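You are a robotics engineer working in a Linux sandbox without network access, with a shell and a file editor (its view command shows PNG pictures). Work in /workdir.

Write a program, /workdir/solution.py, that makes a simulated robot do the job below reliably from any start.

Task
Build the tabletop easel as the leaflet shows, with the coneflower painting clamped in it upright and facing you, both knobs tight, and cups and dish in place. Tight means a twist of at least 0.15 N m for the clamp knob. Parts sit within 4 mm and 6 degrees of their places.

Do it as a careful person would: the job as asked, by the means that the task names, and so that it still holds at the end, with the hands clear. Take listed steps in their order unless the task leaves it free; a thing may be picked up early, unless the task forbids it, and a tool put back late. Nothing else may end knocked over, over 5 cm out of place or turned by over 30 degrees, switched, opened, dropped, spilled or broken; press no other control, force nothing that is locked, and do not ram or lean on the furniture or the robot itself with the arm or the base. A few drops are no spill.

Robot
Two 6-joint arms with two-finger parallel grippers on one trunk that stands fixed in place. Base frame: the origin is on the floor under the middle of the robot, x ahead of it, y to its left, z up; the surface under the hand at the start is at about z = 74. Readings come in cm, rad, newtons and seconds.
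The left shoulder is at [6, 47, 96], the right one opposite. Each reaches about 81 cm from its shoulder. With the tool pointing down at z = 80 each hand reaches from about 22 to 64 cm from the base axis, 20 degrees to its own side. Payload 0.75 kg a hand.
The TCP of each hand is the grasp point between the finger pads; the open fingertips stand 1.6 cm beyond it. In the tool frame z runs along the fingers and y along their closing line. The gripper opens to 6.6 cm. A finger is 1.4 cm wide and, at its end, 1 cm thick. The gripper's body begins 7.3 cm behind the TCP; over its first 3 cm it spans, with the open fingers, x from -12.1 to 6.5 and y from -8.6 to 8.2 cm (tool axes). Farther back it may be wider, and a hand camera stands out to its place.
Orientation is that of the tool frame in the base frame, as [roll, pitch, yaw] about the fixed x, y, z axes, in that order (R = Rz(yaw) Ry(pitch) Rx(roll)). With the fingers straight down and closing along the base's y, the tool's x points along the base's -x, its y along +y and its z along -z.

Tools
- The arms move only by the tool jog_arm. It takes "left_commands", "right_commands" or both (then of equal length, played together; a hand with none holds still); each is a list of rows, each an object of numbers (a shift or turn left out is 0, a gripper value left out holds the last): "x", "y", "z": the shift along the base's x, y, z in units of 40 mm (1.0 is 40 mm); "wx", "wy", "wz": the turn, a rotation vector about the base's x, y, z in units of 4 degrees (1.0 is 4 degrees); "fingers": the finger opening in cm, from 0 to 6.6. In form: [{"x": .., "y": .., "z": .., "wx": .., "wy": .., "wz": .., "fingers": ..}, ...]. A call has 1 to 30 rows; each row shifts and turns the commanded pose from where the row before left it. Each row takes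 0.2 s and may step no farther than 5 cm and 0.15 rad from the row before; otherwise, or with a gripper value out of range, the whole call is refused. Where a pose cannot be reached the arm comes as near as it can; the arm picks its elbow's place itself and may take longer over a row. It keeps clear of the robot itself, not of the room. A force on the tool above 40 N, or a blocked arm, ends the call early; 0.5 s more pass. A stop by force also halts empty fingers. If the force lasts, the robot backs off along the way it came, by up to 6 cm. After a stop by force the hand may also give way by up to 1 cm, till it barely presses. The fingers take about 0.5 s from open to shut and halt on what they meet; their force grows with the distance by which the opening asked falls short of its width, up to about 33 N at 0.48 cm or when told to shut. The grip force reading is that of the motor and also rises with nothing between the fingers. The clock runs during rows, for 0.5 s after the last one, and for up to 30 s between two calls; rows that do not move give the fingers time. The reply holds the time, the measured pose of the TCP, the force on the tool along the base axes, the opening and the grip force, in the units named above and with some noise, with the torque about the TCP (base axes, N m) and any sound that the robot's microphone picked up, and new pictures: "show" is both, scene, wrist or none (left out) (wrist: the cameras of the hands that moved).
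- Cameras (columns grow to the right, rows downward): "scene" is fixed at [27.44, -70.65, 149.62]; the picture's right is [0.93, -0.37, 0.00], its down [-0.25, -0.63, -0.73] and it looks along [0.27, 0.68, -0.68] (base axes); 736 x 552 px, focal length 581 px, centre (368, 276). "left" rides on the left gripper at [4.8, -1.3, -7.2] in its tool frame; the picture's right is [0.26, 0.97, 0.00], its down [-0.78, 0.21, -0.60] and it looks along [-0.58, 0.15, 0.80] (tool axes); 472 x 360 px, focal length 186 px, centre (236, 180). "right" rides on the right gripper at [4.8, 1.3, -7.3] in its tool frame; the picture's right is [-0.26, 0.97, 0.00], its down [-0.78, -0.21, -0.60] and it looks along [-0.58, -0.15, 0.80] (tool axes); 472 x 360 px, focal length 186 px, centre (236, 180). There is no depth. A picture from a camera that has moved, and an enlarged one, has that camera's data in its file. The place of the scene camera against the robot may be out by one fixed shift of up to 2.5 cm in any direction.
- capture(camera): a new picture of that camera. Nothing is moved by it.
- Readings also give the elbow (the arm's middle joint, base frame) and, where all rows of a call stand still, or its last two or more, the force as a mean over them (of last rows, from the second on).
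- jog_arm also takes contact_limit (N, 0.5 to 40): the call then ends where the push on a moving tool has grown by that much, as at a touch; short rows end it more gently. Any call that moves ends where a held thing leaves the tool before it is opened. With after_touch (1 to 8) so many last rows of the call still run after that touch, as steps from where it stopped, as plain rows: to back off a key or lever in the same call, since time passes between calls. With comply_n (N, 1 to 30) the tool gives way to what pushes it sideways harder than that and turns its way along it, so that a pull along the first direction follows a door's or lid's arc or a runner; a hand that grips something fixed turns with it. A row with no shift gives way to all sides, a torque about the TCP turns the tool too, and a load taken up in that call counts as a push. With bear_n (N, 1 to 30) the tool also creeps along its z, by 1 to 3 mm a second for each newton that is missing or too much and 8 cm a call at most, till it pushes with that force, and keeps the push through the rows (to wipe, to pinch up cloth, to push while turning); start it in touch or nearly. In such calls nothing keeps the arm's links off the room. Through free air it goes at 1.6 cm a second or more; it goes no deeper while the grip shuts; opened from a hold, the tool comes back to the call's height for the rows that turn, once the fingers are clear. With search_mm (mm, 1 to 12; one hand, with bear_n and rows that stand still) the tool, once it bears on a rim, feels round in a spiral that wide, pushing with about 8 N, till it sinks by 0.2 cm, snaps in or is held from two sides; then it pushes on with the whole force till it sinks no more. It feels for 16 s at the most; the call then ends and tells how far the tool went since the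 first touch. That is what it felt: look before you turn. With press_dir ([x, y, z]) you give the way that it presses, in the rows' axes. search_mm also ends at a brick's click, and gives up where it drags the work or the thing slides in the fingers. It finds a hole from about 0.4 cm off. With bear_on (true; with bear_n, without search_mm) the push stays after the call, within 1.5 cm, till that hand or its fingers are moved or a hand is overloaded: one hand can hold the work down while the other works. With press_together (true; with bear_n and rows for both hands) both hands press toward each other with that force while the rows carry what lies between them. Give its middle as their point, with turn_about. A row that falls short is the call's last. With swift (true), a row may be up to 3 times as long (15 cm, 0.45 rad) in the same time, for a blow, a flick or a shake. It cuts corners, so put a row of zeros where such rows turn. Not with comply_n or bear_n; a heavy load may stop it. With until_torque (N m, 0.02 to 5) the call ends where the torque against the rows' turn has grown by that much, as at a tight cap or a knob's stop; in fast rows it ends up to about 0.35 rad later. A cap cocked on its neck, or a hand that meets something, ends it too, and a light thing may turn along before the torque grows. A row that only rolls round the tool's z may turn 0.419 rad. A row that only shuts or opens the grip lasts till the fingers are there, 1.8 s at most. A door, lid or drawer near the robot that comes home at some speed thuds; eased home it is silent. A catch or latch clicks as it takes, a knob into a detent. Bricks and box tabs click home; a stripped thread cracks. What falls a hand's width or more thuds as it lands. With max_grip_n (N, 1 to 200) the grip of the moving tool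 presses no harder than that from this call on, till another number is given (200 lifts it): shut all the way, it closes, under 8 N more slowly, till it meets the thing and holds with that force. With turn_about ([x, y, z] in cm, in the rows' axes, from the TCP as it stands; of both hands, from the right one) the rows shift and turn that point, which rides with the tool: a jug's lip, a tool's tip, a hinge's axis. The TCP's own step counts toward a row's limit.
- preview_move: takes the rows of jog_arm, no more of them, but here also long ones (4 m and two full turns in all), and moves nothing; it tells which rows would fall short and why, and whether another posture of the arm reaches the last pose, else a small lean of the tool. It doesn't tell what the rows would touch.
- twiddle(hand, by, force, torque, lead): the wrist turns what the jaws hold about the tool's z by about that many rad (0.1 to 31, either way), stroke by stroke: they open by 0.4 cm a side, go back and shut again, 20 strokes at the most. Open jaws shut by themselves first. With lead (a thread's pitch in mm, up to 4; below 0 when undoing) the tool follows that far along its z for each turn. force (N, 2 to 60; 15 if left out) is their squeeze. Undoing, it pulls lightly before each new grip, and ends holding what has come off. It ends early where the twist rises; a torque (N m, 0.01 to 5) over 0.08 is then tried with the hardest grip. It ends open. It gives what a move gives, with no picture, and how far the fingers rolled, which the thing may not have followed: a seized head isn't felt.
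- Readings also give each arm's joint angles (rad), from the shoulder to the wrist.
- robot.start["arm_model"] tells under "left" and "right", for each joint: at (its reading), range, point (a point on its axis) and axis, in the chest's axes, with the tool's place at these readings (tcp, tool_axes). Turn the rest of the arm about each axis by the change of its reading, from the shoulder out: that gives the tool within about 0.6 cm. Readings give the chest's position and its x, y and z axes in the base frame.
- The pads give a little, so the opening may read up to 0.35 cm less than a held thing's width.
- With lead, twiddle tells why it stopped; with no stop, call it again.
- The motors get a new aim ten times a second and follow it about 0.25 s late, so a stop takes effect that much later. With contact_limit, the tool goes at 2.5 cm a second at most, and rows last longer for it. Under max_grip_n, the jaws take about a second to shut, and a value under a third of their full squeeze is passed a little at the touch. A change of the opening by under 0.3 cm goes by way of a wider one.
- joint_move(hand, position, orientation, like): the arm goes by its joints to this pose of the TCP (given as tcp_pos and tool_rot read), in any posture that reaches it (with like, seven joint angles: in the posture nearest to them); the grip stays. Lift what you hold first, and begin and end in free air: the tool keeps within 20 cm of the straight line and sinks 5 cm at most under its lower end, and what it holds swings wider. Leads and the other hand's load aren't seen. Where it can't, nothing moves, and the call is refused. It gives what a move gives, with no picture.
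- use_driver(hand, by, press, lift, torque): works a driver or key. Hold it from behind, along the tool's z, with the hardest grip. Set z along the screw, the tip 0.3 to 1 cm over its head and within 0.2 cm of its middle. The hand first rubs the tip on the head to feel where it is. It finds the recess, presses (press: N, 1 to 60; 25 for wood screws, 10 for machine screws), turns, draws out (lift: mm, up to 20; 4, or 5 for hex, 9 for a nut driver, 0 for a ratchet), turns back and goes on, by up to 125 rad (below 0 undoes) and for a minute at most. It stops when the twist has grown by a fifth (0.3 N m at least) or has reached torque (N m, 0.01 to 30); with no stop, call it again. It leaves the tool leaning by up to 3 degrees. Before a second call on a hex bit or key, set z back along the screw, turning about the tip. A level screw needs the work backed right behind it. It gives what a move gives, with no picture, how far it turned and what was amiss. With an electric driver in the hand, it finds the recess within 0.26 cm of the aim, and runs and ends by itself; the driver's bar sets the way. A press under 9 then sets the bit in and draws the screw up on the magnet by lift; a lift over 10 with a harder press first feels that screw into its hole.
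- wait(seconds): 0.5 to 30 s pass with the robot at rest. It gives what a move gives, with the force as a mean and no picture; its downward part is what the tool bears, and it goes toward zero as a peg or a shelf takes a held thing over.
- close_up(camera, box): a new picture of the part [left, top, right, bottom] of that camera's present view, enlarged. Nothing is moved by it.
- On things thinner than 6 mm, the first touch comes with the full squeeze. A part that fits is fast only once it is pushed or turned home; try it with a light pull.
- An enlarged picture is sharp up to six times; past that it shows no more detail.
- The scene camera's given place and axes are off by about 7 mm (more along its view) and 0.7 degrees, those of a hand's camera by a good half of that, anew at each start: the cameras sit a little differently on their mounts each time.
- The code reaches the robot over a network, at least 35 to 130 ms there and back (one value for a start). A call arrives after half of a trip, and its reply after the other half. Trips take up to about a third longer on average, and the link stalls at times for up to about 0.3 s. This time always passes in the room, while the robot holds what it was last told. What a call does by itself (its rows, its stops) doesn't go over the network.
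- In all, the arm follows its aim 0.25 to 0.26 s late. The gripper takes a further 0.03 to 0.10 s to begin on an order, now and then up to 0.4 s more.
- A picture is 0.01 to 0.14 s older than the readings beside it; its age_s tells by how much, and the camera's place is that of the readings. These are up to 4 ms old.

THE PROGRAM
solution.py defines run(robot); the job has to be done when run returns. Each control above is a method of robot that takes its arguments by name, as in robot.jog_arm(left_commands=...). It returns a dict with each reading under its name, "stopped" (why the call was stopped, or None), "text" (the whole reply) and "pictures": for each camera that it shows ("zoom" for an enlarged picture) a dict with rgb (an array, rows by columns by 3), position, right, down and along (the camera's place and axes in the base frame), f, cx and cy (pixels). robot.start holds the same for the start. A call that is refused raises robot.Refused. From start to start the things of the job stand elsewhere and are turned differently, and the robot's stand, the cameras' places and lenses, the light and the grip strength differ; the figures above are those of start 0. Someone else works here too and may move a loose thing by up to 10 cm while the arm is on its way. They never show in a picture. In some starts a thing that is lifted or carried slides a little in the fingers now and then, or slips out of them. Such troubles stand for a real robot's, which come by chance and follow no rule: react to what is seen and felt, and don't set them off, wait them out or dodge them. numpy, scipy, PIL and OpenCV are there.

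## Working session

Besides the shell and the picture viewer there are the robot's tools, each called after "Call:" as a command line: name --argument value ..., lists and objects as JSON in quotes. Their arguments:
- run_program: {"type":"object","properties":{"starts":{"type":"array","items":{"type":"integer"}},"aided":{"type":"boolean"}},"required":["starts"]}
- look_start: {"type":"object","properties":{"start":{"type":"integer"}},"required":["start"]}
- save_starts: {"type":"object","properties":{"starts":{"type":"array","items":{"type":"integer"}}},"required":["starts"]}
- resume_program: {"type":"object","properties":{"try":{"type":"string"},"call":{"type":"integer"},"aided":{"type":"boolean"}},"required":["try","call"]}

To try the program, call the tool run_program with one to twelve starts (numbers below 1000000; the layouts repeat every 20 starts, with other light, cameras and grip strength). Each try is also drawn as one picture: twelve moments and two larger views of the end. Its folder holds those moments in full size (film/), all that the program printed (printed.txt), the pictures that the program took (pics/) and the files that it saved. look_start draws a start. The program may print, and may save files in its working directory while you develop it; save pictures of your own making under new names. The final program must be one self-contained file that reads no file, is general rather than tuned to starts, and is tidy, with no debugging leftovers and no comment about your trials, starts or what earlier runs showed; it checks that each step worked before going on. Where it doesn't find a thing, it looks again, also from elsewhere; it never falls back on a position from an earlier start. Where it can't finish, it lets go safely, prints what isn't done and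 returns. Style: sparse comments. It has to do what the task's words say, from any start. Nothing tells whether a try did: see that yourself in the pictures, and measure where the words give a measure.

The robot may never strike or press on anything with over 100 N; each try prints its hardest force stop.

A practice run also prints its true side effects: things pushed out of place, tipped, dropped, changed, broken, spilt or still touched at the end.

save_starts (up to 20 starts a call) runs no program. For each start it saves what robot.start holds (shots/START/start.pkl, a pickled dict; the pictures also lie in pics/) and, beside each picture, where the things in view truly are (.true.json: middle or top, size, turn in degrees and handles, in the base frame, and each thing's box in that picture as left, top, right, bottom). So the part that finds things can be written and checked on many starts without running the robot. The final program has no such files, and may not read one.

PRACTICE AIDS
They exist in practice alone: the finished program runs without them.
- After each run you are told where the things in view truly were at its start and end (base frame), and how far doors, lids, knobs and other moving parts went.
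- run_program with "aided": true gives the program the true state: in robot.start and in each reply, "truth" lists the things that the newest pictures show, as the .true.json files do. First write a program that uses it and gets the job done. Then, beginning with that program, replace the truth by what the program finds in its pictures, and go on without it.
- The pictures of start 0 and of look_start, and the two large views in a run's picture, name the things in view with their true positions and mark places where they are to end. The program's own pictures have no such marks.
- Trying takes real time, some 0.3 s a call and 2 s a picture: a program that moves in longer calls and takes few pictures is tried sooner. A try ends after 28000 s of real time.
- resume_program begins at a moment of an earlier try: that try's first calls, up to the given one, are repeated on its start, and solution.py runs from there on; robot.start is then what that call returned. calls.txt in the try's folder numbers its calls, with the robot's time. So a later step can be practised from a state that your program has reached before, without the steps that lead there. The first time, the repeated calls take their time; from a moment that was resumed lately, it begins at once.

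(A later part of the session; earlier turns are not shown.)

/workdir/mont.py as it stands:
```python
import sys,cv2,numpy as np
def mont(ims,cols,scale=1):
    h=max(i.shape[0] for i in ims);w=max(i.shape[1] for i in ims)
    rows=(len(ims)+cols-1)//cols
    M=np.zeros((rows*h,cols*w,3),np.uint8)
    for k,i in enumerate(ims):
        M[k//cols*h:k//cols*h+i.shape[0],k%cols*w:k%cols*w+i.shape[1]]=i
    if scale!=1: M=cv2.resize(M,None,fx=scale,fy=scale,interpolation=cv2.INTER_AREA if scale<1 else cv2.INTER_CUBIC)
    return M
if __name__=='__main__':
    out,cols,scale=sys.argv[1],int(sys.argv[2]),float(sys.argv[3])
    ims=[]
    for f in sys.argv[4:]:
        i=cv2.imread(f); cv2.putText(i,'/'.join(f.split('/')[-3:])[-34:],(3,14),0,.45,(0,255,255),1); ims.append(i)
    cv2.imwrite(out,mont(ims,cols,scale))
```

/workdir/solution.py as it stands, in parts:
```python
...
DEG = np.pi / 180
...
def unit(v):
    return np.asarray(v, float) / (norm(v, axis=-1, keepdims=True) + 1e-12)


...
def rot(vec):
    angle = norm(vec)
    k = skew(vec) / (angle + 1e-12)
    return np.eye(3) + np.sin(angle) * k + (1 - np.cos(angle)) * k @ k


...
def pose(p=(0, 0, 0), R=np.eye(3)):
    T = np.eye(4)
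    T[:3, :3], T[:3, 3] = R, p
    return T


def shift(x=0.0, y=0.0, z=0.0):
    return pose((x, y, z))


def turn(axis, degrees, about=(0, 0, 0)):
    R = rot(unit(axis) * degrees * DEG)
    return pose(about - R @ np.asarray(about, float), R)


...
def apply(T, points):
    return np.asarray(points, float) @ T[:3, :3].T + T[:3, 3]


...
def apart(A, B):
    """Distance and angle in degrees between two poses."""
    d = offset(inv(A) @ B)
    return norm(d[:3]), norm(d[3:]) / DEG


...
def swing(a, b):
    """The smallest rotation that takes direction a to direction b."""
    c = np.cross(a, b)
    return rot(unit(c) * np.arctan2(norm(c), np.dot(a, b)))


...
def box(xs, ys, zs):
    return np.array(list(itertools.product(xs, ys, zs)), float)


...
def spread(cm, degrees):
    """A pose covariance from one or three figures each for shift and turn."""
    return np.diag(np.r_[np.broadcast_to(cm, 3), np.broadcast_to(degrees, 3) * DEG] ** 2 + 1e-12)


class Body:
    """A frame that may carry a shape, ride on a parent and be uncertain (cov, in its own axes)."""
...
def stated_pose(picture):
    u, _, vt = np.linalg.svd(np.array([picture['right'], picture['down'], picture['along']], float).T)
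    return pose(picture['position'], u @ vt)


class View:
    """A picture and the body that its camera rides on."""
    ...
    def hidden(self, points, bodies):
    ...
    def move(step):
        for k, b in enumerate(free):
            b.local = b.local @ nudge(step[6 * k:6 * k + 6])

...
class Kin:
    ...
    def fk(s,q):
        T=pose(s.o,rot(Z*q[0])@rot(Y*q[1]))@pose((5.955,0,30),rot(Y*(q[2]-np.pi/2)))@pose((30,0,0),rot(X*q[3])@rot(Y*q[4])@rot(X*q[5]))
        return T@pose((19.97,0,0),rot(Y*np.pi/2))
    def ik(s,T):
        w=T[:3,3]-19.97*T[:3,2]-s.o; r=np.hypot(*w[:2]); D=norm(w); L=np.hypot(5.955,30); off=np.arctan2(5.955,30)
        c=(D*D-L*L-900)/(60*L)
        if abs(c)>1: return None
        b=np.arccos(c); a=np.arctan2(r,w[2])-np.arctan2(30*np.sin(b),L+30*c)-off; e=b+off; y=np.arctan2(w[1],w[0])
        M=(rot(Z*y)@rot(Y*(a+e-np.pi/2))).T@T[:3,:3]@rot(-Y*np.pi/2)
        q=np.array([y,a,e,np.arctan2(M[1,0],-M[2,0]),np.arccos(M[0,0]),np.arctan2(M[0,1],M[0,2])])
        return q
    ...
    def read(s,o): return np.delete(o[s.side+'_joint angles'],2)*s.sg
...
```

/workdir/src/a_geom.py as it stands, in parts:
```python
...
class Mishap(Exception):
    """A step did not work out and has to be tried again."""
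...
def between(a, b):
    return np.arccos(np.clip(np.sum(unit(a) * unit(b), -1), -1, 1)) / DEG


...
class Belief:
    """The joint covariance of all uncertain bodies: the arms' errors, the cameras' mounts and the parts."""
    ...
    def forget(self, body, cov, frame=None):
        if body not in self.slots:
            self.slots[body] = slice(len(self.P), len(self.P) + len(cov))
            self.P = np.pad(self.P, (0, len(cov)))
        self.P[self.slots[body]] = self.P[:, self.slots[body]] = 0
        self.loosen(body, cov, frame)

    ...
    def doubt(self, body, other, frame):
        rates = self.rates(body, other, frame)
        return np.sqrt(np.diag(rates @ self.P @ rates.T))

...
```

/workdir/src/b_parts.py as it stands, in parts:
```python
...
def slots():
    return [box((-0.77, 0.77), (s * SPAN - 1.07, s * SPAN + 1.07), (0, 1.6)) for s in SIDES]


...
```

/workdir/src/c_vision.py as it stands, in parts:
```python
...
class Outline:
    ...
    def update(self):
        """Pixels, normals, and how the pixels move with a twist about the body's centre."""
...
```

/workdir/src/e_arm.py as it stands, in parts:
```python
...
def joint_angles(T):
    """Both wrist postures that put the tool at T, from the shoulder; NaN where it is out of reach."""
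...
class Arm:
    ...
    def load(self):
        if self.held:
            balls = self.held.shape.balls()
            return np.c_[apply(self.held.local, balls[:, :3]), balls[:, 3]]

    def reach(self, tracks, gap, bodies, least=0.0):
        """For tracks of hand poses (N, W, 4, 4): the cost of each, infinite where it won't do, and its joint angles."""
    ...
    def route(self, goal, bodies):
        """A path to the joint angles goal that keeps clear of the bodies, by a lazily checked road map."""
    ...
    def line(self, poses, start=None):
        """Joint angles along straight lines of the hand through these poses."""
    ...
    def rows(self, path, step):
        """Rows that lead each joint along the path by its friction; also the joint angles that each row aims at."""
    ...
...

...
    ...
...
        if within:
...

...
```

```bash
        q = np.stack([np.interp(marks * run[-1] / marks[-1], run, column) for column in fine.T], 1)
        leads = [self.lead]
        for moving in np.diff(q[1:], axis=0)[np.r_[0, 0:count]]:
            leads.append(np.where(np.abs(moving) > 1e-5, np.sign(moving) * np.maximum(PLAY, np.sign(moving) * leads[-1]), leads[-1]))
        aims = q + sag(q) + leads
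        T = joint_frames(aims)[6]
        steps = [np.r_[(b - a)[:3, 3] / 4, rotvec(b @ inv(a)) / DEG / 4] for a, b in zip(T, T[1:])]
        return [dict(zip(('x', 'y', 'z', 'wx', 'wy', 'wz'), map(float, s))) for s in steps], aims[1:]

    def send(self, rows, **options):
        reply = self.robot.jog_arm(**{self.name + '_commands': rows}, **options)
        for arm in self.pair:
            arm.read(reply)
        return reply

    def follow(self, path, step=3.2, fingers=None, pressing=False):
        """Moves along the path, step cm a row. While pressing, an aim beyond what is touched is remembered."""
        rows, aims = self.rows(path, step)
        if fingers is not None:
            rows[0]['fingers'] = float(np.clip(fingers, 0, OPEN))
        while rows:
            count = len(rows) if len(rows) <= 29 else min(29, len(rows) - 6)
            reply = self.send(rows[:count] + [{}])
            lead = aims[count - 1] - sag(self.q) - self.q
            self.lead = lead if pressing or len(rows) > count else np.clip(lead, -PLAY, PLAY)
            if reply['stopped']:
                self.lead = np.clip(-sag(self.q), -PLAY, PLAY)
                raise Mishap(reply['stopped'])
            rows, aims = rows[count:], aims[count:]

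    def settle(self, q, within=0.08, tries=4):
        for _ in range(tries):
            cm, degrees = apart(self.T, self.fk(q))
            if cm < within and degrees < 4 * within:
                break
            self.follow([np.where(np.abs(q - self.q) > 0.7 * COUNT, q, self.q)], 1.0)

    def slide(self, poses, step=1.5, within=None, **options):
        path = self.line(poses)
        self.follow(path, step, **options)
        if within:
            self.settle(path[-1], within)

    def grip(self, gap, force=None):
        self.send([{'fingers': float(np.clip(gap, 0, OPEN))}], **({'max_grip_n': force} if force else {}))
E
python - <<'E'
s=open('/workdir/src/b_parts.py').read()
s=s[:s.index('def finger_shape')]+'''def tip_shape(side):
    """The edges of a finger that the hand's own camera sees."""
    wedge = np.vstack([box((-0.21, 0.815), (0.02, 0.08), (1.56,)), box((-2.51, 2.07), (0.636, 3.13), (-5,))])
    window = np.vstack([box((0.173,), (0.188, 0.932), (-0.265,)), box((-1.5, 1.136), (0.633, 3.133), (-5,))])

    def telling(P):
        inner = side * P[:, 1] < 0.04 + 0.094 * (1.56 - P[:, 2])
        near = P[:, 0] > 0.77 + 0.191 * (1.56 - P[:, 2])
        return (P[:, 2] > np.where(P[:, 0] < 0.17, -4.6, np.where(inner, -3.2, -2))) & (inner | near)

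    return Shape([wedge * (1, side, 1)], [window * (1, side, 1)], step=0.08, keep=telling)


def finger_section(back):
    return box((-0.25 - 0.36 * back, 0.85 + 0.2 * back + 0.9 * (back > 6)),
               (0.08 * min(back, 6.5), min(0.1 + 0.47 * back, 3.2)), (1.6 - back,))


def gripper_shape(side):
    return Shape([box((-2.3, 2.3), (-8.6, 8.6), (-10, -7.3)), box((-3.1, 3.1), (-3.9, 3.9), (-17, -7.8)),
                  box((-12.1, -3), (-2.3, 2.3), (-14, -7.6)), box((3, 6.5), (-2.7 * side, 0.1 * side), (-10, -7.4)),
                  box((-2.7, 2.7), (-2.7, 2.7), (-23, -17))], step=None)


CUTS = (0, 0.7, 1.5, 2.6, 4, 5.6, 7.2)
TIPS = {s: tip_shape(s) for s in SIDES}
FINGERS = {s: Shape([np.vstack([finger_section(a), finger_section(b)]) * (1, s, 1) for a, b in zip(CUTS, CUTS[1:])], step=None)
           for s in SIDES}
FINGER_BALLS = np.array([(*corner, 0) for back in CUTS for corner in finger_section(back)]
                        + [(*finger_section(b).mean(0), 0.2 * b) for b in (1.1, 2, 3.2, 4.7, 6.4)])
WRIST_BALLS = np.array([(0, 0, -20, 4.6)])
FOREARM_BALLS = np.array([(x, 0, 0, 4.8) for x in range(2, 30, 5)])
UPPER_ARM = Shape([box((-3, 7), (-4, 4), (0, 33))], step=None)
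FOREARM = Shape([box((-3, 17), (-4.3, 4.3), (-3, 3)), box((17, 32), (-3.4, 3.4), (-2.8, 2.8))], step=None)
MOUNTS = {1: nudge(np.array((4.8, -1.3, -7.33, -0.5445, -0.4177, 1.2643))),
          -1: nudge(np.array((4.8, 1.3, -7.33, -0.4497, -0.5806, 1.759)))}
TRUNK = Shape([box((-30, 18), (-62, 62), (0, 84.5)), box((-30, -4), (-62, 62), (84, 160))], step=None)
ROOM = Shape([box((-20.7, 46), (-70, 70), (-9, TABLE_Z - BOARD_Z)), box((-60, 46), (72, 90), (-9, 90)),
              box((26, 46), (-70, 70), (44, 90))], step=None)
LEAFLET = Shape([box((0, 4), (10, 55), (0, 30))], step=None)
LEAFLET_POSE = shift(22.3, 0, TABLE_Z - BOARD_Z) @ turn(Y, 18)
'''
open('/workdir/src/b_parts.py','w').write(s)
E
cat > dev.py <<'E'
import os
os.environ["OMP_NUM_THREADS"]=os.environ["OPENBLAS_NUM_THREADS"]="1"
import pickle,json,sys,os,glob,time
for f in sorted(glob.glob('/workdir/src/[a-x]_*.py')): exec(compile(open(f).read(),f,'exec'))
from mont import mont
np.set_printoptions(precision=3,suppress=True,linewidth=160)
def draw(view,bodies,blockers=(),scale=1,gap=3):
    im=cv2.resize(np.ascontiguousarray(view.rgb[...,::-1]).astype(np.uint8),None,fx=scale,fy=scale,interpolation=cv2.INTER_CUBIC)
    for k,b in enumerate(bodies):
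        uv=Outline(view,b,blockers,gap,2000).uv
        col=[(0,255,0),(255,255,0),(255,0,255),(255,0,0),(0,255,255)][k%5]
        for p in (uv+.5)*scale-.5: im[int(round(p[1])),int(round(p[0]))]=col; im[min(int(round(p[1]))+1,im.shape[0]-1),int(round(p[0]))]=col
    return im
E
time python -c "from dev import *; print(FINGER_BALLS.shape, gripper_shape(1).balls().shape, {k:len(s.balls()) for k,s in SHAPES.items() if k!='board'})"; ls runs/006_start1/pics | head -5; cat runs/006_start1/pics/$(ls runs/006_start1/pics | head -1); head -c 600 runs/006_start1/calls.txt
```

```text
(33, 4) (74, 4) {'rests': 136, 'base': 272, 'upright': 55, 'peg': 21, 'ledge': 140, 'painting': 138, 'clamp': 88, 'rail': 32, 'knob': 29, 'cup': 12, 'dish': 28}
000_left.json
000_left.png
000_right.json
000_right.png
000_scene.json
{"position": [26.07, 15.9, 115.18], "right": [-0.2548, 0.9669, 0.0138], "down": [0.7814, 0.1975, 0.5918], "along": [0.5695, 0.1616, -0.806], "f": 186.5, "cx": 236.0, "cy": 180.0, "age_s": 0.04}1 1.4 s jog_arm
2 4.4 s jog_arm
3 5.8 s jog_arm
4 9.1 s jog_arm
5 12.2 s jog_arm
6 14.4 s jog_arm
7 15.8 s jog_arm
8 18.1 s jog_arm
9 19.9 s jog_arm
10 22.6 s jog_arm
11 25.6 s jog_arm
12 27.5 s jog_arm
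13 30.0 s jog_arm
14 32.0 s jog_arm
15 34.0 s jog_arm
16 36.6 s jog_arm
17 38.4 s jog_arm
18 41.1 s jog_arm
19 43.5 s jog_arm
20 46.1 s jog_arm
21 51.4 s jog_arm
22 53.2 s jog_arm
23 58.5 s jog_arm
24 60.5 s jog_arm
25 63.5 s jog_arm
26 66.1 s jog_arm
27 68.9 s jog_arm
28 70.4 s jog_arm
29 73.4 s jog_arm
30 75.2 s jog_arm
31 79.2 s jog_arm
32 81.2 s jog_arm
33 84.8 s jog_arm
34 86.9 s jog_arm
3
real	0m1.018s
user	0m0.810s
sys	0m0.195s
```

```bash
cd /workdir; cat > src/f_bench.py <<'E'


# ---------------------------------------------------------------- the bench and looking at it

class Bench:
    def __init__(self, robot):
        self.robot, self.belief = robot, Belief()
        self.trunk = Body('trunk', TRUNK)
        self.arms = [Arm(robot, self.belief, side, self.trunk) for side in SIDES]
        for arm, other in zip(self.arms, self.arms[::-1]):
            arm.pair, arm.other = self.arms, other
        self.frame = robot.start['pictures']['scene']
        self.camera = Body('scene camera', local=stated_pose(self.frame), parent=self.trunk)
        self.belief.forget(self.trunk, spread((2.5, 2.5, 0.5), (0.2, 0.2, 1.2)))
        self.belief.forget(self.camera, spread(1.5, 0.8))
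        self.board = Body('board', SHAPES['board'], shift(47, 0, BOARD_Z))
        self.rests = Body('rests', SHAPES['rests'], parent=self.board)
        self.fixed = [self.board, self.rests, Body('leaflet', LEAFLET, LEAFLET_POSE, self.board),
                      Body('room', ROOM, parent=self.board), self.trunk]
        self.parts, self.base = [], None

    def blockers(self):
        return self.fixed[:3] + self.parts

    def obstacles(self, arm, without=()):
        return self.fixed + arm.other.bodies + [p for p in self.parts if p is not arm.held and p not in without]

    def travel(self, arm, q, fingers=None):
        arm.follow(arm.route(q, self.obstacles(arm)), fingers=fingers)

    def park(self, arm):
        home = np.array([-0.05 * arm.side, -0.55, 1.65, 0, 1.75, 0]) * (1, 1, 1, 1, 0.85, 1)
        if norm(arm.q - home) > 0.2:
            self.travel(arm, home)

    def snap(self, arm=None, points=None, most=5.5):
        """A view from a hand's camera or else the scene's, enlarged round the points if there are any."""
        name, camera = (arm.name, arm.camera) if arm else ('scene', self.camera)
        screens = arm.fingers + arm.other.bodies if arm else self.arms[0].bodies + self.arms[1].bodies + [self.trunk]
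        if points is not None:
            whole = self.robot.start['pictures'][name]
            size, local = np.array(whole['rgb'].shape[1::-1]), apply(inv(camera.T), points)
            uv = np.clip(whole['f'] * local[:, :2] / np.maximum(local[:, 2:], 0.1) + size / 2, 0, size)
            share = max((np.ptp(uv, axis=0) / size).max() * 1.15, 1 / most)
            if share < 0.85:
                corner = np.clip((uv.min(0) + uv.max(0) - share * size) / 2, 0, (1 - share) * size)
                box_ = [int(v) for v in np.r_[corner, corner + share * size]]
                return View(self.robot.close_up(camera=name, box=box_)['pictures']['zoom'], camera, screens)
        return View(self.robot.capture(camera=name)['pictures'][name], camera, screens)

    def fit(self, views, bodies, least=0.45):
        return fit(self.belief, views, bodies, self.blockers(), least)

    def orient(self, view, without=()):
        """Places a view's camera by all that lies still in it."""
        still = [p for p in self.parts if p not in without and not isinstance(p.parent, Hand)]
        return self.fit([view], [self.board, self.rests] + still, 0.35)[0] >= 0.35

    def vantage(self, arm, points, distance, way=-Z, leeway_degrees=35):
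        """Joint angles from which a hand's camera sees the points from about that distance along that way."""
        points = np.reshape(points, (-1, 3))
        sights = unit(unit(way) + RANDOM.normal(size=(700, 3)) * leeway_degrees * DEG / 2)
        ranges = distance * RANDOM.uniform(0.85, 1.25, 700)
        R = rot(sights * RANDOM.uniform(-np.pi, np.pi, (700, 1))) @ swing(unit((0, -0.45, 1)), sights)
        cameras = pose(points.mean(0) - sights * ranges[:, None], R)
        bodies = self.obstacles(arm)
        cost, q = arm.reach((cameras @ inv(arm.camera.local))[:, None], OPEN, bodies, 2.0)
        cost += 0.25 * norm((q[:, 0] - arm.q) * PACE, axis=1) + (between(sights, way) / leeway_degrees) ** 2
        best = [i for i in np.argsort(np.nan_to_num(cost, nan=np.inf))[:25] if np.isfinite(cost[i])]
        if not best:
            raise Mishap('the %s hand has no place to look from' % arm.name)
        return q[min(best, key=lambda i: cost[i] + 4 * hidden(cameras[i, :3, 3], points, bodies).mean()), 0]

    def gauge_camera(self, arm):
        """Finds how the hand's camera sits, from the fingers at two openings."""
        for gap in (2.0, OPEN):
            arm.grip(gap)
            arm.send([{}])
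            view = self.snap(arm)
            view.screens = arm.tips
            fit(self.belief, [view], arm.tips, [])
E
cat > devtail.py <<'E'


# ======== dev tail
import pickle as _pk, time as _time, glob as _glob, os as _os
_LOG=open('log.txt','w',buffering=1); _CALLS=[0,0.0]; _BENCH=[None]; _PIC={}
np.set_printoptions(precision=2,suppress=True,linewidth=200)
def log(*a): print('%d %.0f|'%tuple(_CALLS),*a,file=_LOG)
def _state(b):
    bodies=list(b.belief.slots); allb=bodies+[x for x in b.parts+[b.board] if x not in bodies]
    def ref(x): return None if x is None else allb.index(x)
    return dict(P=b.belief.P.astype(np.float64),slots=[(s.start,s.stop) for s in b.belief.slots.values()],
        bodies=[dict(name=x.name,local=x.local,parent=ref(x.parent),q=getattr(x,'q',None),trim=getattr(x,'trim',None),extra={k:v for k,v in vars(x).items() if isinstance(v,(int,float,str,bool,np.floating)) and k!='name'}) for x in allb],
        parts=[ref(x) for x in b.parts],arms=[dict(lead=a.lead,gap=a.gap,held=ref(a.held)) for a in b.arms],call=_CALLS[0],
        extra={k:v for k,v in vars(b).items() if k in('done','stage')})
def _load(b,s):
    allb=list(b.belief.slots)[:8]
    for d in s['bodies'][8:]: allb.append(b.board if d['name']=='board' else Part(d['name']) if 'Part' in globals() else Body(d['name'],SHAPES[d['name']]))
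    for x,d in zip(allb,s['bodies']):
        x.local=d['local']; x.parent=None if d['parent'] is None else allb[d['parent']]; vars(x).update(d['extra'])
        if d['q'] is not None: x.q=d['q']; x.trim=d['trim']; x.move(np.zeros(12))
    b.belief.slots={x:slice(*t) for x,t in zip(allb,s['slots'])}; b.belief.P=s['P'].copy(); b.parts=[allb[i] for i in s['parts']]
    b.base=next((p for p in b.parts if p.name=='base'),None); vars(b).update(s.get('extra',{}))
    for a,d in zip(b.arms,s['arms']):
        a.lead=d['lead']; a.held=None if d['held'] is None else allb[d['held']]
        a.read({a.name+'_joint angles':np.insert(a.q*a.signs,2,0),a.name+'_finger_gap':d['gap'],a.name+'_force':[0,0,0]})
    return allb
def checkpoint(tag):
    _pk.dump(_state(_BENCH[0]),open('ck_%s.pkl'%tag,'wb')); log('CHECKPOINT',tag,'cpu %.0f'%_time.process_time())
class _Robot:
    def __init__(s,r): s.r=r; s.start=r.start; s.Refused=r.Refused; s.truth=r.start.get('truth'); s.n=0; _os.makedirs('d',exist_ok=True)
    def __getattr__(s,name):
        def call(**k):
            o=getattr(s.r,name)(**k); _CALLS[0]+=1; _CALLS[1]=o.get('time_s',_CALLS[1]); s.last=o
            if o.get('truth'): s.truth=o['truth']
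            if o.get('stopped'): log('STOP',o['stopped'][:200])
            t=o.get('text','')
            for w in ('sound','thud','click','crack'):
                if w in t: log('SOUND',[l for l in t.split('\n') if w in l][0][:150]); break
            for cam,p in (o.get('pictures') or {}).items():
                n=_CALLS[0]; p['call']=n; cv2.imwrite('d/%d.png'%n,np.asarray(p['rgb'])[...,::-1],[cv2.IMWRITE_PNG_COMPRESSION,1])
                st=_state(_BENCH[0]); st['P']=st['P']
                _pk.dump(dict(meta={a:b for a,b in p.items() if a!='rgb'},cam=k.get('camera',cam),state=st,truth=o.get('truth')),open('d/%d.pkl'%n,'wb'))
            return o
        return call
_vi=View.__init__
def _vinit(s,p,*a,**k): _vi(s,p,*a,**k); s.call=p.get('call',0)
View.__init__=_vinit
_fit=fit
def fit(belief,views,bodies,blockers,least=0.45):
    T0=[b.T for b in bodies]; t=_time.process_time(); r=_fit(belief,views,bodies,blockers,least); b=bodies[-1]
    log('  fit',[v.call for v in views],'+'.join(x.name for x in bodies) if len(bodies)<4 else 'many','%.2f n%d'%r,'moved %.2f %.1f'%apart(T0[-1],b.T),'' if r[0]>=least else 'REJECT','%.2fs'%(_time.process_time()-t))
    if _BENCH[0] is not None and views:
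        st=_state(_BENCH[0]); st['P']=None
        for v in views: _pk.dump(st,open('d/%d.after'%v.call,'wb'))
    return r
_bi=Bench.__init__
def _binit(s,r): _BENCH[0]=s; _bi(s,r)
Bench.__init__=_binit
E
cat > exp1.py <<'E'
KIND={'easel base':'base','easel upright':'upright','stop peg':'peg','easel ledge':'ledge','coneflower painting':'painting','top clamp':'clamp','head rail':'rail','clamp knob':'knob','water cup':'cup','porcelain dish':'dish'}
def run(robot):
    robot=_Robot(robot); b=Bench(robot); tr=robot.start['truth']
    t=[t for t in tr if t['name']=='easel board'][0]; b.board.local=shift(*t['centre'][:2],BOARD_Z)@turn(Z,t['yaw']+90)
    t=[t for t in tr if t['name']=='easel base'][0]; b.base=Body('base',SHAPES['base'],shift(*t['centre'][:2],BOARD_Z)@turn(Z,t['yaw']+90)); b.parts=[b.base]
    b.belief.forget(b.base,spread((.3,.3,.03),(.1,.1,1)))
    for a in b.arms: a.slide(shift(z=6)@a.T,3)
    for a in b.arms: b.park(a)
    v=b.snap(); b.orient(v)
    for y in (-36,-12,12,36): b.orient(b.snap(None,apply(b.board.T,box((-20,28),(y-14,y+14),(0,)))))
    for a in b.arms:
        b.gauge_camera(a)
        for x,y in ((-6,38),(12,40),(14,18),(-6,14),(12,0)):
            b.travel(a,b.vantage(a,apply(b.board.T,(x,y*a.side,0)),34)); a.send([{}]); b.orient(b.snap(a))
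            log('err',a.hand.error/DEG,b.belief.doubt(a.hand,None,a.T)*[1,1,1,57,57,57])
        if TEST:
            T=pose(apply(b.board.T,(-4,22*a.side,14)),rot(Y*2.7)); c,q=a.reach(T[None,None],OPEN,b.obstacles(a)); b.travel(a,q[0,0])
            for k in range(14):
                d=RANDOM.normal(size=3)*(.1,.3,1.5)[k%3]; q=a.line(pose(d)@T)[-1]; es=[]
                for i in range(4):
                    a.follow([np.where(np.abs(q-a.q)>.7*COUNT,q,a.q)],1.0); es.append('%.2f/%.2f'%apart(a.T,a.fk(q))+str(np.rint((a.q-q)/COUNT).astype(int)))
                log('settle',norm(d).round(2),*es)
            for q in ([-.3*a.side,0.1,1.7,.4,.8,0],[-.3*a.side,0.1,1.7,-.4,-.7,.5],[-.3*a.side,0,1.7,1.2,.6,-1],[-.3*a.side,0,1.7,-.8,-.3,1],[-.3*a.side,0.1,1.7,.4,.8,0]):
                q=np.array(q); a.follow([q]); log('cross',a.q-q,a.force)
        b.park(a)
    checkpoint('end')
E
cat > build.sh <<'E'
#!/bin/bash
# build.sh            -> final solution ; build.sh main.py [extra line] -> dev build
cd /workdir
if [ -z "$1" ]; then cat src/[a-x]_*.py > solution.py; else
{ echo 'import os as _o; _o.environ["OMP_NUM_THREADS"]=_o.environ["OPENBLAS_NUM_THREADS"]="1"'; cat src/[a-x]_*.py devtail.py; echo "$2"; cat $1; } > solution.py; fi
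python -m py_compile solution.py
E
chmod +x build.sh; ./build.sh exp1.py TEST=1
cat > fake.py <<'E'
from dev import *
class Fake:
    def __init__(s,n): s.start=pickle.load(open(f'/workdir/shots/{n}/start.pkl','rb'))
E
python - <<'E'
from fake import *
b=Bench(Fake(3)); a=b.arms[1]
print(a.T, b.robot.start['right_tcp_pos'])
home=np.array([-0.05 * a.side, -0.55, 1.65, 0, 1.49, 0]); print(a.fk(home))
t=time.time(); p=a.route(home,b.obstacles(a)); print(p,time.time()-t)
t=time.time(); r,aims=a.rows(p,3.2); print(len(r),np.array([list(x.values()) for x in r])[:6],time.time()-t)
t=time.time(); q=b.vantage(a,(55,-20,75),34); print(q,time.time()-t)
print(np.abs(a.ik(a.fk(q))-q).max(1), sag(q))
E
```

```text
[[-1.    -0.004 -0.01  35.079]
 [-0.004  1.    -0.014 -3.55 ]
 [ 0.01  -0.014 -1.    96.751]
 [ 0.     0.     0.     1.   ]] [35.06, -3.56, 96.74]
[[ -0.851  -0.05    0.523  32.564]
 [ -0.043   0.999   0.026 -45.671]
 [ -0.524   0.     -0.852 121.288]
 [  0.      0.      0.      1.   ]]
[array([ 0.05, -0.55,  1.65,  0.  ,  1.49,  0.  ])] 0.018472671508789062
21 [[ 0.005 -0.028  0.115  0.113 -0.076  0.007]
 [ 0.112 -0.139  0.139  0.091 -0.068  0.009]
 [ 0.215 -0.287  0.275  0.177 -0.143  0.018]
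 [ 0.299 -0.452  0.406  0.253 -0.235  0.027]
 [ 0.296 -0.531  0.442  0.261 -0.289  0.03 ]
 [ 0.255 -0.559  0.432  0.239 -0.318  0.028]] 0.004908323287963867
[0.461 0.515 0.977 0.106 1.524 1.296] 0.0691690444946289
[0.    3.142] [ 0.    -0.02  -0.007 -0.    -0.001 -0.   ]
```

```bash
cd /workdir; sed -i 's/home = np.array(\[-0.05.*/home = np.array([0, -1.0, 2.15, 0, 1.3, 0])/' src/f_bench.py; sed -i 's/box((-30, -4), (-62, 62), (84, 160))/box((-30, -4), (-32, 32), (84, 160))/' src/b_parts.py; ./build.sh exp1.py TEST=1
```

```text
(no output)
```

Call:
run_program --starts '[0,10]' --aided true

```text
start 0: the program ran to its end; ended at 259 s after 177 calls; force stops 0; side effects: none; picture: runs/007_start0/film.png
truly, at the start (base frame, cm): easel base middle [44.8, -6.0, 78.3], turned -90.0 degrees; easel upright middle [48.7, 13.9, 76.6], turned -90.0 degrees; stop peg middle [55.1, -36.0, 76.8], turned 53.0 degrees; water cup middle [62.4, 38.9, 75.8], turned 91.0 degrees; easel upright middle [48.7, 8.9, 76.6], turned -90.0 degrees; stop peg middle [66.4, -11.7, 75.8], turned -93.0 degrees; water cup middle [68.1, 14.9, 76.5], turned 41.0 degrees; easel ledge middle [37.4, -29.5, 76.2], turned -90.0 degrees; coneflower painting middle [44.5, 26.7, 76.7], turned -90.0 degrees; top clamp middle [45.7, -33.0, 76.6], turned -81.0 degrees; head rail middle [73.9, -31.7, 74.6], turned 51.0 degrees; porcelain dish middle [59.1, -23.1, 76.0], turned 12.0 degrees; clamp knob middle [59.4, -9.2, 75.9], turned -13.0 degrees; clamp knob middle [60.2, -30.7, 75.9], turned 39.0 degrees; easel board middle [50.5, -6.0, 75.6], turned -90.0 degrees
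truly, at the end (base frame, cm): easel base middle [44.8, -6.0, 78.3], turned -90.0 degrees; easel upright middle [48.7, 13.9, 76.6], turned -90.0 degrees; stop peg middle [55.1, -36.0, 76.8], turned 53.0 degrees; water cup middle [62.4, 38.9, 75.8], turned 91.0 degrees; easel upright middle [48.7, 8.9, 76.6], turned -90.0 degrees; stop peg middle [66.4, -11.7, 75.8], turned -93.0 degrees; water cup middle [68.1, 14.9, 76.5], turned 41.0 degrees; easel ledge middle [37.4, -29.5, 76.2], turned -90.0 degrees; coneflower painting middle [44.5, 26.7, 76.7], turned -90.0 degrees; top clamp middle [45.7, -33.0, 76.6], turned -81.0 degrees; head rail middle [73.9, -31.7, 74.6], turned 51.0 degrees; porcelain dish middle [59.1, -23.1, 76.0], turned 12.0 degrees; clamp knob middle [59.4, -9.2, 75.9], turned -13.0 degrees; clamp knob middle [60.2, -30.7, 75.9], turned 39.0 degrees

start 10: the program ran to its end; ended at 266 s after 177 calls; force stops 0; side effects: none; picture: runs/007_start10/film.png
truly, at the start (base frame, cm): easel base middle [41.2, -2.0, 78.3], turned 176.0 degrees; easel upright middle [43.7, 18.9, 76.6], turned -90.0 degrees; stop peg middle [28.2, 18.0, 75.7], turned 113.0 degrees; water cup middle [50.1, 30.6, 76.9], turned -45.0 degrees; easel upright middle [43.7, 13.9, 76.6], turned -90.0 degrees; stop peg middle [60.6, 14.6, 76.8], turned 72.0 degrees; water cup middle [63.2, 9.3, 76.5], turned 121.0 degrees; easel ledge middle [32.4, -24.5, 76.2], turned -90.0 degrees; coneflower painting middle [39.5, 31.7, 76.7], turned -90.0 degrees; top clamp middle [42.5, -24.5, 76.7], turned -90.0 degrees; head rail middle [54.9, -31.3, 75.7], turned -168.0 degrees; porcelain dish middle [66.8, -20.3, 74.9], turned 74.0 degrees; clamp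 knob middle [30.5, 23.1, 75.9], turned -169.0 degrees; clamp knob middle [47.7, -18.9, 75.9], turned -154.0 degrees; easel board middle [45.5, -1.0, 75.6], turned -90.0 degrees
truly, at the end (base frame, cm): easel base middle [41.2, -2.0, 78.3], turned 176.0 degrees; easel upright middle [43.7, 18.9, 76.6], turned -90.0 degrees; stop peg middle [28.2, 18.0, 75.7], turned 113.0 degrees; water cup middle [50.1, 30.6, 76.9], turned -45.0 degrees; easel upright middle [43.7, 13.9, 76.6], turned -90.0 degrees; stop peg middle [60.6, 14.6, 76.8], turned 72.0 degrees; water cup middle [63.2, 9.3, 76.5], turned 121.0 degrees; easel ledge middle [32.4, -24.5, 76.2], turned -90.0 degrees; coneflower painting middle [39.5, 31.7, 76.7], turned -90.0 degrees; top clamp middle [42.5, -24.5, 76.7], turned -90.0 degrees; head rail middle [54.9, -31.3, 75.7], turned -168.0 degrees; porcelain dish middle [66.8, -20.3, 74.9], turned 74.0 degrees; clamp knob middle [30.5, 23.1, 75.9], turned -169.0 degrees; clamp knob middle [47.7, -18.9, 75.9], turned -154.0 degrees
```

```bash
cd /workdir; cut -c1-190 runs/007_start0/log.txt | head -48; grep -E "cross|CHECK" runs/007_start0/log.txt | tail -6; grep -E "fit" runs/007_start10/log.txt | cut -c1-100
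```

```text
5 12|   fit [5] board+rests+base 0.66 n771 moved 0.08 0.2  0.75s
6 12|   fit [6] board+rests+base 0.70 n780 moved 0.05 0.1  0.03s
7 12|   fit [7] board+rests+base 0.77 n780 moved 0.02 0.1  0.03s
8 12|   fit [8] board+rests+base 0.72 n780 moved 0.02 0.0  0.05s
9 12|   fit [9] board+rests+base 0.69 n771 moved 0.02 0.1  0.03s
12 15|   fit [12] finger+finger 0.87 n217 moved 0.00 0.0  0.15s
15 17|   fit [15] finger+finger 0.94 n257 moved 0.00 0.0  0.05s
18 22|   fit [18] board+rests+base 0.62 n192 moved 0.00 0.0  0.11s
18 22| err [-0.21  0.12  0.02  2.73  1.35  2.58] [0.51 0.43 0.31 0.68 0.96 0.44]
21 26|   fit [21] board+rests+base 0.61 n193 moved 0.00 0.0  0.14s
21 26| err [-0.1   0.09  0.02  3.39  0.76  2.74] [0.39 0.27 0.17 0.45 0.66 0.36]
24 29|   fit [24] board+rests+base 0.71 n342 moved 0.02 0.0  0.09s
24 29| err [-0.46  0.17 -0.27  3.96  0.55  2.29] [0.16 0.13 0.12 0.32 0.28 0.26]
27 33|   fit [27] board+rests+base 0.70 n592 moved 0.02 0.0  0.04s
27 33| err [-0.69  0.24 -0.31  4.02  0.86  1.71] [0.08 0.07 0.07 0.2  0.25 0.21]
30 36|   fit [30] board+rests+base 0.72 n499 moved 0.03 0.0  0.03s
30 36| err [-0.77  0.12 -0.36  4.09  0.7   1.51] [0.08 0.07 0.07 0.19 0.19 0.22]
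35 45| settle 0.2 0.12/0.44[-3 -1  1  6  0 -4] 0.31/0.25[-3 -1  5  2 -2 -2] 0.10/0.28[ 0  1 -5 -2  5  4] 0.14/0.56[ 0 -1  2  7  0 -9]
39 50| settle 0.41 0.16/0.32[ 2 -3  3  2 -4  0] 0.03/0.42[ 1 -1  0 -4 -1  8] 0.13/0.28[-2  2 -2  1  3 -5] 0.32/0.31[-2  1  3 -2 -1  0]
43 55| settle 1.78 0.08/0.50[ 0  2 -4 -5  6  4] 0.11/0.20[ 0  0  2  2  0 -3] 0.10/0.31[ 0 -1  1  2 -3 -2] 0.16/0.18[ 2  0 -2 -1  3  1]
47 60| settle 0.15 0.06/0.22[ 0 -1  1 -2 -2  1] 0.03/0.16[ 0  0  1  0 -2  1] 0.03/0.16[ 0  0  1  0 -2  1] 0.15/0.59[ 0  3 -3  0  7 -1]
51 66| settle 0.76 0.13/0.52[-1  1 -2 -2  6 -1] 0.16/0.39[-1  1 -1  2 -4 -1] 0.06/0.33[-1 -1  4  4 -4 -1] 0.09/0.08[ 0 -1  3  2 -1 -1]
55 71| settle 1.88 0.17/0.46[ 2  4 -9 -6  8  4] 0.33/0.48[ 2 -2 -2  0 -2  3] 0.10/0.37[-1 -2  2  2 -4 -3] 0.13/0.03[-1 -2  1  0  1  0]
59 77| settle 0.11 0.10/0.19[ 2  1 -1 -2  1  1] 0.16/0.23[ 0  1  2 -1  0 -1] 0.13/0.30[-2  3 -1  5  0 -3] 0.15/0.13[-2  2  0  3  0 -5]
63 82| settle 0.26 0.12/0.23[ 0 -3  3  0 -1 -3] 0.10/0.58[ 0  2 -2 -2  4  6] 0.10/0.58[ 0  2 -2 -2  4  6] 0.08/0.25[ 0  0  1 -1 -2 -3]
67 87| settle 2.38 0.04/0.50[ 0 -1  1  1  0 -7] 0.11/0.21[ 0 -1 -1 -2  0  0] 0.23/0.21[ 0  1 -5 -2  2  4] 0.24/0.19[ 0  1 -5 -1  2  2]
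71 93| settle 0.14 0.33/0.20[-2  2  4  3 -4 -4] 0.08/0.21[ 0 -2  4  1 -4 -1] 0.15/0.24[ 3 -2  1 -4 -1  7] 0.23/0.46[ 2  0 -3 -1  5 -1]
75 98| settle 0.19 0.18/0.49[ 2 -1  0 -1 -2 -2] 0.14/0.34[-3  2 -4  2  6 -3] 0.23/0.58[-2  1  0 -1 -1  5] 0.10/0.08[ 0  0  2  0 -1  0]
79 103| settle 3.39 0.11/0.15[-1 -1  3  3 -1 -4] 0.16/0.33[ 1 -2  2 -5  1  5] 0.12/0.15[ 1  2 -2  0  1  0] 0.10/0.30[ 1  1 -2  0  1 -2]
83 109| settle 0.2 0.18/0.27[-1  2 -3  1 -1 -3] 0.15/0.24[-1  0 -2  1  0 -3] 0.21/0.23[-1 -1  4  1  0 -3] 0.18/0.53[ 0 -1  2 -5  0  7]
87 114| settle 0.9 0.09/0.33[ 2  1 -1 -6 -2  5] 0.26/0.28[ 2  0 -1  2  3  1] 0.08/0.33[-1 -1  1  2  2 -5] 0.20/0.35[-1  0  2 -4 -2  1]
88 117| cross [ 0.   -0.    0.   -0.01 -0.    0.01] [11.  -3.5 -0.3]
89 122| cross [-0.    0.    0.   -0.01 -0.    0.01] [-3.5  0.7  1.9]
90 125| cross [ 0.    0.   -0.    0.    0.   -0.01] [ 1.9  0.8 -3.1]
91 129| cross [ 0.   -0.    0.   -0.01 -0.01  0.01] [ 5.5 -1.1  0. ]
92 133| cross [ 0.    0.   -0.01 -0.01 -0.    0.  ] [-6.4  3.2 -1.2]
96 138|   fit [96] finger+finger 0.88 n221 moved 0.00 0.0  0.10s
99 140|   fit [99] finger+finger 0.90 n263 moved 0.00 0.0  0.06s
102 145|   fit [102] board+rests+base 0.85 n100 moved 0.00 0.0  0.08s
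102 145| err [-0.05  0.21  0.14 -0.7   0.37  1.2 ] [0.32 0.36 0.28 0.55 0.59 0.57]
105 149|   fit [105] board+rests+base 0.86 n105 moved 0.00 0.0  0.10s
105 149| err [ 0.27 -0.04 -0.01 -0.99  1.12  2.1 ] [0.29 0.24 0.16 0.41 0.45 0.44]
108 152|   fit [108] board+rests+base 0.80 n453 moved 0.01 0.0  0.04s
108 152| err [ 0.34  0.37 -0.17 -1.57  0.93  2.32] [0.14 0.11 0.1  0.24 0.24 0.23]
111 156|   fit [111] board+rests+base 0.81 n329 moved 0.01 0.0  0.02s
111 156| err [ 0.39  0.54 -0.08 -1.44  0.81  2.3 ] [0.07 0.08 0.07 0.22 0.22 0.22]
114 159|   fit [114] board+rests+base 0.78 n573 moved 0.01 0.0  0.03s
114 159| err [ 0.25  0.37  0.12 -1.46  0.68  2.2 ] [0.07 0.07 0.08 0.18 0.18 0.21]
172 240| cross [ 0.01 -0.    0.   -0.01 -0.    0.01] [ 0.   1.7 -5.8]
173 245| cross [-0.01  0.01 -0.   -0.01 -0.01  0.01] [-9.  -1.4 -1.2]
174 248| cross [-0.    0.    0.    0.01 -0.01 -0.01] [11.1  3.9  1.3]
175 252| cross [ 0.01 -0.    0.01 -0.02  0.    0.02] [7.5 4.  0.8]
176 254| cross [ 0.   -0.07  0.01 -1.04 -0.8   0.9 ] [-4.2 -1.8  0.6]
177 258| CHECKPOINT end cpu 6
5 12|   fit [5] board+rests+base 0.71 n729 moved 0.18 0.4  1.03s
6 12|   fit [6] board+rests+base 0.71 n780 moved 0.04 0.1  0.05s
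7 12|   fit [7] board+rests+base 0.69 n780 moved 0.02 0.0  0.05s
8 12|   fit [8] board+rests+base 0.68 n689 moved 0.01 0.0  0.04s
9 12|   fit [9] board+rests+base 0.69 n616 moved 0.01 0.0  0.04s
12 16|   fit [12] finger+finger 0.85 n213 moved 0.00 0.0  0.09s
15 18|   fit [15] finger+finger 0.91 n256 moved 0.00 0.0  0.05s
18 23|   fit [18] board+rests+base 0.54 n133 moved 0.00 0.0  0.09s
21 27|   fit [21] board+rests+base 0.47 n204 moved 0.00 0.0  0.10s
24 31|   fit [24] board+rests+base 0.72 n411 moved 0.12 0.1  0.10s
27 35|   fit [27] board+rests+base 0.73 n532 moved 0.06 0.0  0.03s
30 38|   fit [30] board+rests+base 0.74 n509 moved 0.04 0.0  0.03s
96 142|   fit [96] finger+finger 0.90 n233 moved 0.00 0.0  0.13s
99 144|   fit [99] finger+finger 0.92 n282 moved 0.00 0.0  0.05s
102 149|   fit [102] board+rests+base 0.73 n81 moved 0.00 0.0  0.12s
105 153|   fit [105] board+rests+base 0.68 n90 moved 0.00 0.0  0.05s
108 157|   fit [108] board+rests+base 0.75 n317 moved 0.01 0.0  0.12s
111 161|   fit [111] board+rests+base 0.77 n472 moved 0.00 0.0  0.03s
114 164|   fit [114] board+rests+base 0.79 n469 moved 0.01 0.0  0.03s
```

```bash
cd /workdir; cat > t7.py <<'E'
from dev import *
from scipy.optimize import least_squares
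for st in (1,14):
  s,L=pickle.load(open(f'runs/006_start{st}/log.pkl','rb'))
  if st==1: print(L[5][4]['text'])
  for h,side in(('left',1),('right',-1)):
    if (st,h)==(14,'right'): continue
    sg=np.array([-side,1,1,-side,1,-side]); sh=shift(6,47*side,96)
    P=[x for x in L if x[1]==h and x[0] in('pose','park','up')][:32]
    R0=Rotation.from_euler('xyz',s[h+'_tool_rot']).as_matrix(); rd=np.array([np.delete(x[4][h+'_joint angles'],2)*sg for x in P]); d=np.sign(np.diff(rd,axis=0)); big=np.abs(np.diff(rd,axis=0))>.03
    for init in ([np.pi,0,np.pi],[3.14,0,3.14],[-3.14,0,3.14],[3.14,0,-3.14]):
      for dec in (None,2):
        Ri=Rotation.from_euler('xyz',init).as_matrix()
        R=np.array([x[3][:3,:3]@R0.T@Ri for x in P])
        if dec: R=Rotation.from_euler('xyz',Rotation.from_matrix(R).as_euler('xyz').round(dec)).as_matrix()
        def res(p):
            q=joint_angles(inv(sh)@pose(np.array([x[3][:3,3] for x in P])+p[:3],R))[:,0]
            return np.nan_to_num(((q-rd)[1:]-p[3:9]*d-sag(rd)[1:]*np.r_[0,p[9:13],0])*big).ravel()
        f=least_squares(res,np.r_[0,0,.7,PLAY,1,1,1,1],loss='soft_l1',f_scale=.003)
        print(st,h,init[0],init[2],dec,(np.sqrt((f.fun.reshape(-1,6)**2).mean(0))*1000).round(1),(f.x[:3]+s[h+'_tcp_pos']).round(2),(f.x[3:9]*1000).round(1),f.x[9:].round(2))
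E
python t7.py
```

```text
time_s: 14.4
left_tcp_pos: [40.74, 2.9, 92.78]
left_tool_rot: [-2.293, -0.122, 2.894]
left_force: [1.6, -0.4, 4.5]
left_mean force: [1.84, -1.47, 3.87]
left_wrist_torque: [0.11, 0.14, -0.27]
left_finger_gap: 6.58
left_grip_force: 0.0
left_joint angles: [0.642, 0.614, 0.0, 1.339, 0.941, 1.112, 0.038]
left_elbow: [23.83, 33.74, 117.24]
right_tcp_pos: [30.26, -44.98, 112.43]
right_tool_rot: [3.131, -0.002, 3.14]
right_force: [6.4, 1.6, 3.7]
right_mean force: [6.66, 0.74, 3.09]
right_wrist_torque: [-0.04, -0.14, -0.08]
right_finger_gap: 6.61
right_grip_force: 0.1
right_joint angles: [0.073, -0.36, 0.0, 1.721, 0.01, 1.782, 0.079]
right_elbow: [1.0, -47.41, 126.33]
left joints allow a turn about the tool's z of: [2.967, -2.967]
chest position: [0.0, 0.01, 95.99]
chest axes: [[1.0, 0.0, 0.0], [0.0, 1.0, 0.0], [0.0, 0.0, 1.0]]
1 left 3.141592653589793 3.141592653589793 None [2.1 3.3 4.6 4.9 5.1 5.7] [ 30.77  17.41 108.42] [ 1.3 13.7  8.6  1.3  3.9  1.8] [1.08 0.61 1.01 1.66]
1 left 3.141592653589793 3.141592653589793 2 [2.2 3.8 6.1 6.6 6.5 8.1] [ 30.83  17.35 108.4 ] [ 1.  13.3  8.8  0.9  4.9  1.4] [0.96 0.98 1.71 1.72]
1 left 3.14 3.14 None [2.1 3.7 5.7 5.9 6.5 6.3] [ 30.76  17.41 108.4 ] [ 1.3 13.9  9.   0.4  4.2  1.2] [1.09 0.54 0.91 1.85]
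1 left 3.14 3.14 2 [2.4 4.4 7.3 7.1 7.5 7.9] [ 30.79  17.38 108.41] [ 0.9 13.1  9.3  0.5  3.6  1.7] [1.03 0.85 0.87 2.22]
1 left -3.14 3.14 None [2.  3.  3.7 4.2 4.  4.6] [ 30.77  17.39 108.45] [ 1.2 13.5  8.4  1.8  3.5  1.9] [1.06 0.8  1.   1.17]
1 left -3.14 3.14 2 [2.4 4.3 6.4 7.2 6.3 7.8] [ 30.76  17.36 108.43] [ 0.8 13.7  8.3  1.3  3.   1.4] [1.04 0.89 1.07 1.68]
1 left 3.14 -3.14 None [2.2 3.7 5.8 5.9 6.6 7.1] [ 30.76  17.44 108.38] [ 1.3 14.   8.9  0.6  4.2  1.1] [1.11 0.4  0.99 2.19]
1 left 3.14 -3.14 2 [2.3 3.7 5.4 6.9 6.3 8.2] [ 30.77  17.42 108.44] [ 0.9 13.8  9.9  0.8  6.3 -1.1] [1.12 0.54 1.45 1.4 ]
1 right 3.141592653589793 3.141592653589793 None [2.7 3.7 5.6 6.6 6.7 7.1] [ 33.14 -12.33 103.26] [ 1.3 12.1  3.4  1.8  2.4  1.3] [0.85 0.91 1.58 1.32]
1 right 3.141592653589793 3.141592653589793 2 [2.7 4.  6.3 8.1 7.1 9.1] [ 33.15 -12.35 103.3 ] [ 1.3 12.2  3.3  1.2  2.7  0.6] [0.88 1.   1.39 1.12]
1 right 3.14 3.14 None [2.8 3.4 4.7 5.7 5.4 7.2] [ 33.15 -12.33 103.28] [ 1.4 12.5  4.4  3.   2.3  1.9] [0.8  1.07 1.07 1.01]
1 right 3.14 3.14 2 [3.  4.4 5.5 6.2 6.8 6.9] [ 33.19 -12.38 103.29] [ 1.8 11.9  3.2  3.3  1.9  2.1] [0.91 1.01 1.   1.  ]
1 right -3.14 3.14 None [2.8 4.2 6.6 7.6 8.2 8.7] [ 33.14 -12.35 103.25] [ 1.3 11.7  2.6  0.9  3.   1. ] [0.86 0.82 1.75 1.27]
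1 right -3.14 3.14 2 [3.2 4.5 7.  8.  8.6 8.2] [ 33.22 -12.38 103.25] [ 1.6 12.1  3.5  3.1  3.3  2.2] [0.79 1.02 1.53 1.16]
1 right 3.14 -3.14 None [2.7 3.4 4.8 5.7 5.4 5.8] [ 33.13 -12.32 103.28] [ 1.4 12.4  4.1  2.2  2.1  1.7] [0.85 1.   1.44 1.22]
1 right 3.14 -3.14 2 [2.6 3.8 5.7 5.8 6.2 7.2] [ 33.15 -12.34 103.29] [ 1.3 12.1  4.1  1.9  2.6  1.2] [ 0.82  1.08  1.45 -0.14]
14 left 3.141592653589793 3.141592653589793 None [3.9 4.8 7.4 4.7 5.2 6.6] [ 40.43  23.47 103.13] [ 0.4 12.4  7.9  2.9  3.1  0.1] [0.89 1.2  0.64 2.04]
14 left 3.141592653589793 3.141592653589793 2 [4.3 5.6 8.8 7.  6.8 9.2] [ 40.47  23.43 103.16] [ 0.  12.2  7.7  2.4  3.  -0.5] [0.83 1.56 0.35 1.32]
14 left 3.14 3.14 None [3.8 5.4 8.1 4.7 6.3 5.8] [ 40.44  23.46 103.13] [ 0.3 12.4  8.1  2.8  3.2  0. ] [0.88 1.25 0.52 2.17]
14 left 3.14 3.14 2 [4.  5.8 8.9 6.  7.6 6.1] [ 40.46  23.42 103.12] [ 0.4 12.2  9.1  3.8  3.7 -0.8] [0.8  1.65 0.23 1.6 ]
14 left -3.14 3.14 None [3.7 4.2 7.  5.  4.6 6.2] [ 40.4   23.46 103.17] [ 0.4 12.4  7.6  2.8  3.1  0.6] [0.91 1.22 0.71 1.69]
14 left -3.14 3.14 2 [4.1 5.5 8.7 6.4 6.7 7.2] [ 40.46  23.44 103.14] [ 0.1 12.3  8.2  2.5  4.4 -0.6] [0.84 1.4  0.39 1.4 ]
14 left 3.14 -3.14 None [4.2 5.5 8.  4.9 6.4 7.2] [ 40.47  23.48 103.08] [ 0.4 12.4  8.2  2.8  2.8 -0.7] [0.85 1.18 0.58 2.52]
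14 left 3.14 -3.14 2 [4.4 6.3 9.7 6.1 7.5 8.5] [ 40.45  23.45 103.07] [ 0.6 12.   9.4  4.   2.8  0.9] [0.88 1.28 0.15 3.68]
```

```bash
cd /workdir; cat > exp2.py <<'E'
def run(robot):
    robot=_Robot(robot); b=Bench(robot); a=b.arms[1]
    def rd(o): return '%s %s %s'%(o['right_tcp_pos'],o['right_tool_rot'],np.rint(a.q/COUNT).astype(int))
    log(rd(robot.start))
    for i in range(3): log('zero',rd(a.send([{}])))
    log(robot.preview_move(right_commands=[{'x':.123,'wz':.37},{'x':30}])['text'])
    for i in range(16): log('wz',rd(a.send([{'wz':.025}])))
    for i in range(14): log('x',rd(a.send([{'x':.005}])))
    for i in range(12): log('wy',rd(a.send([{'wy':.025}])))
    for i in range(6):
        o=robot.joint_move(hand='right',position=[35,-20+.03*i,100],orientation=[2.9,.1,2.8+.002*i]); a.read(o); log('jm',rd(o))
    for i in range(3): log('zero',rd(a.send([{}])))
E
./build.sh exp2.py
```

```text
(no output)
```

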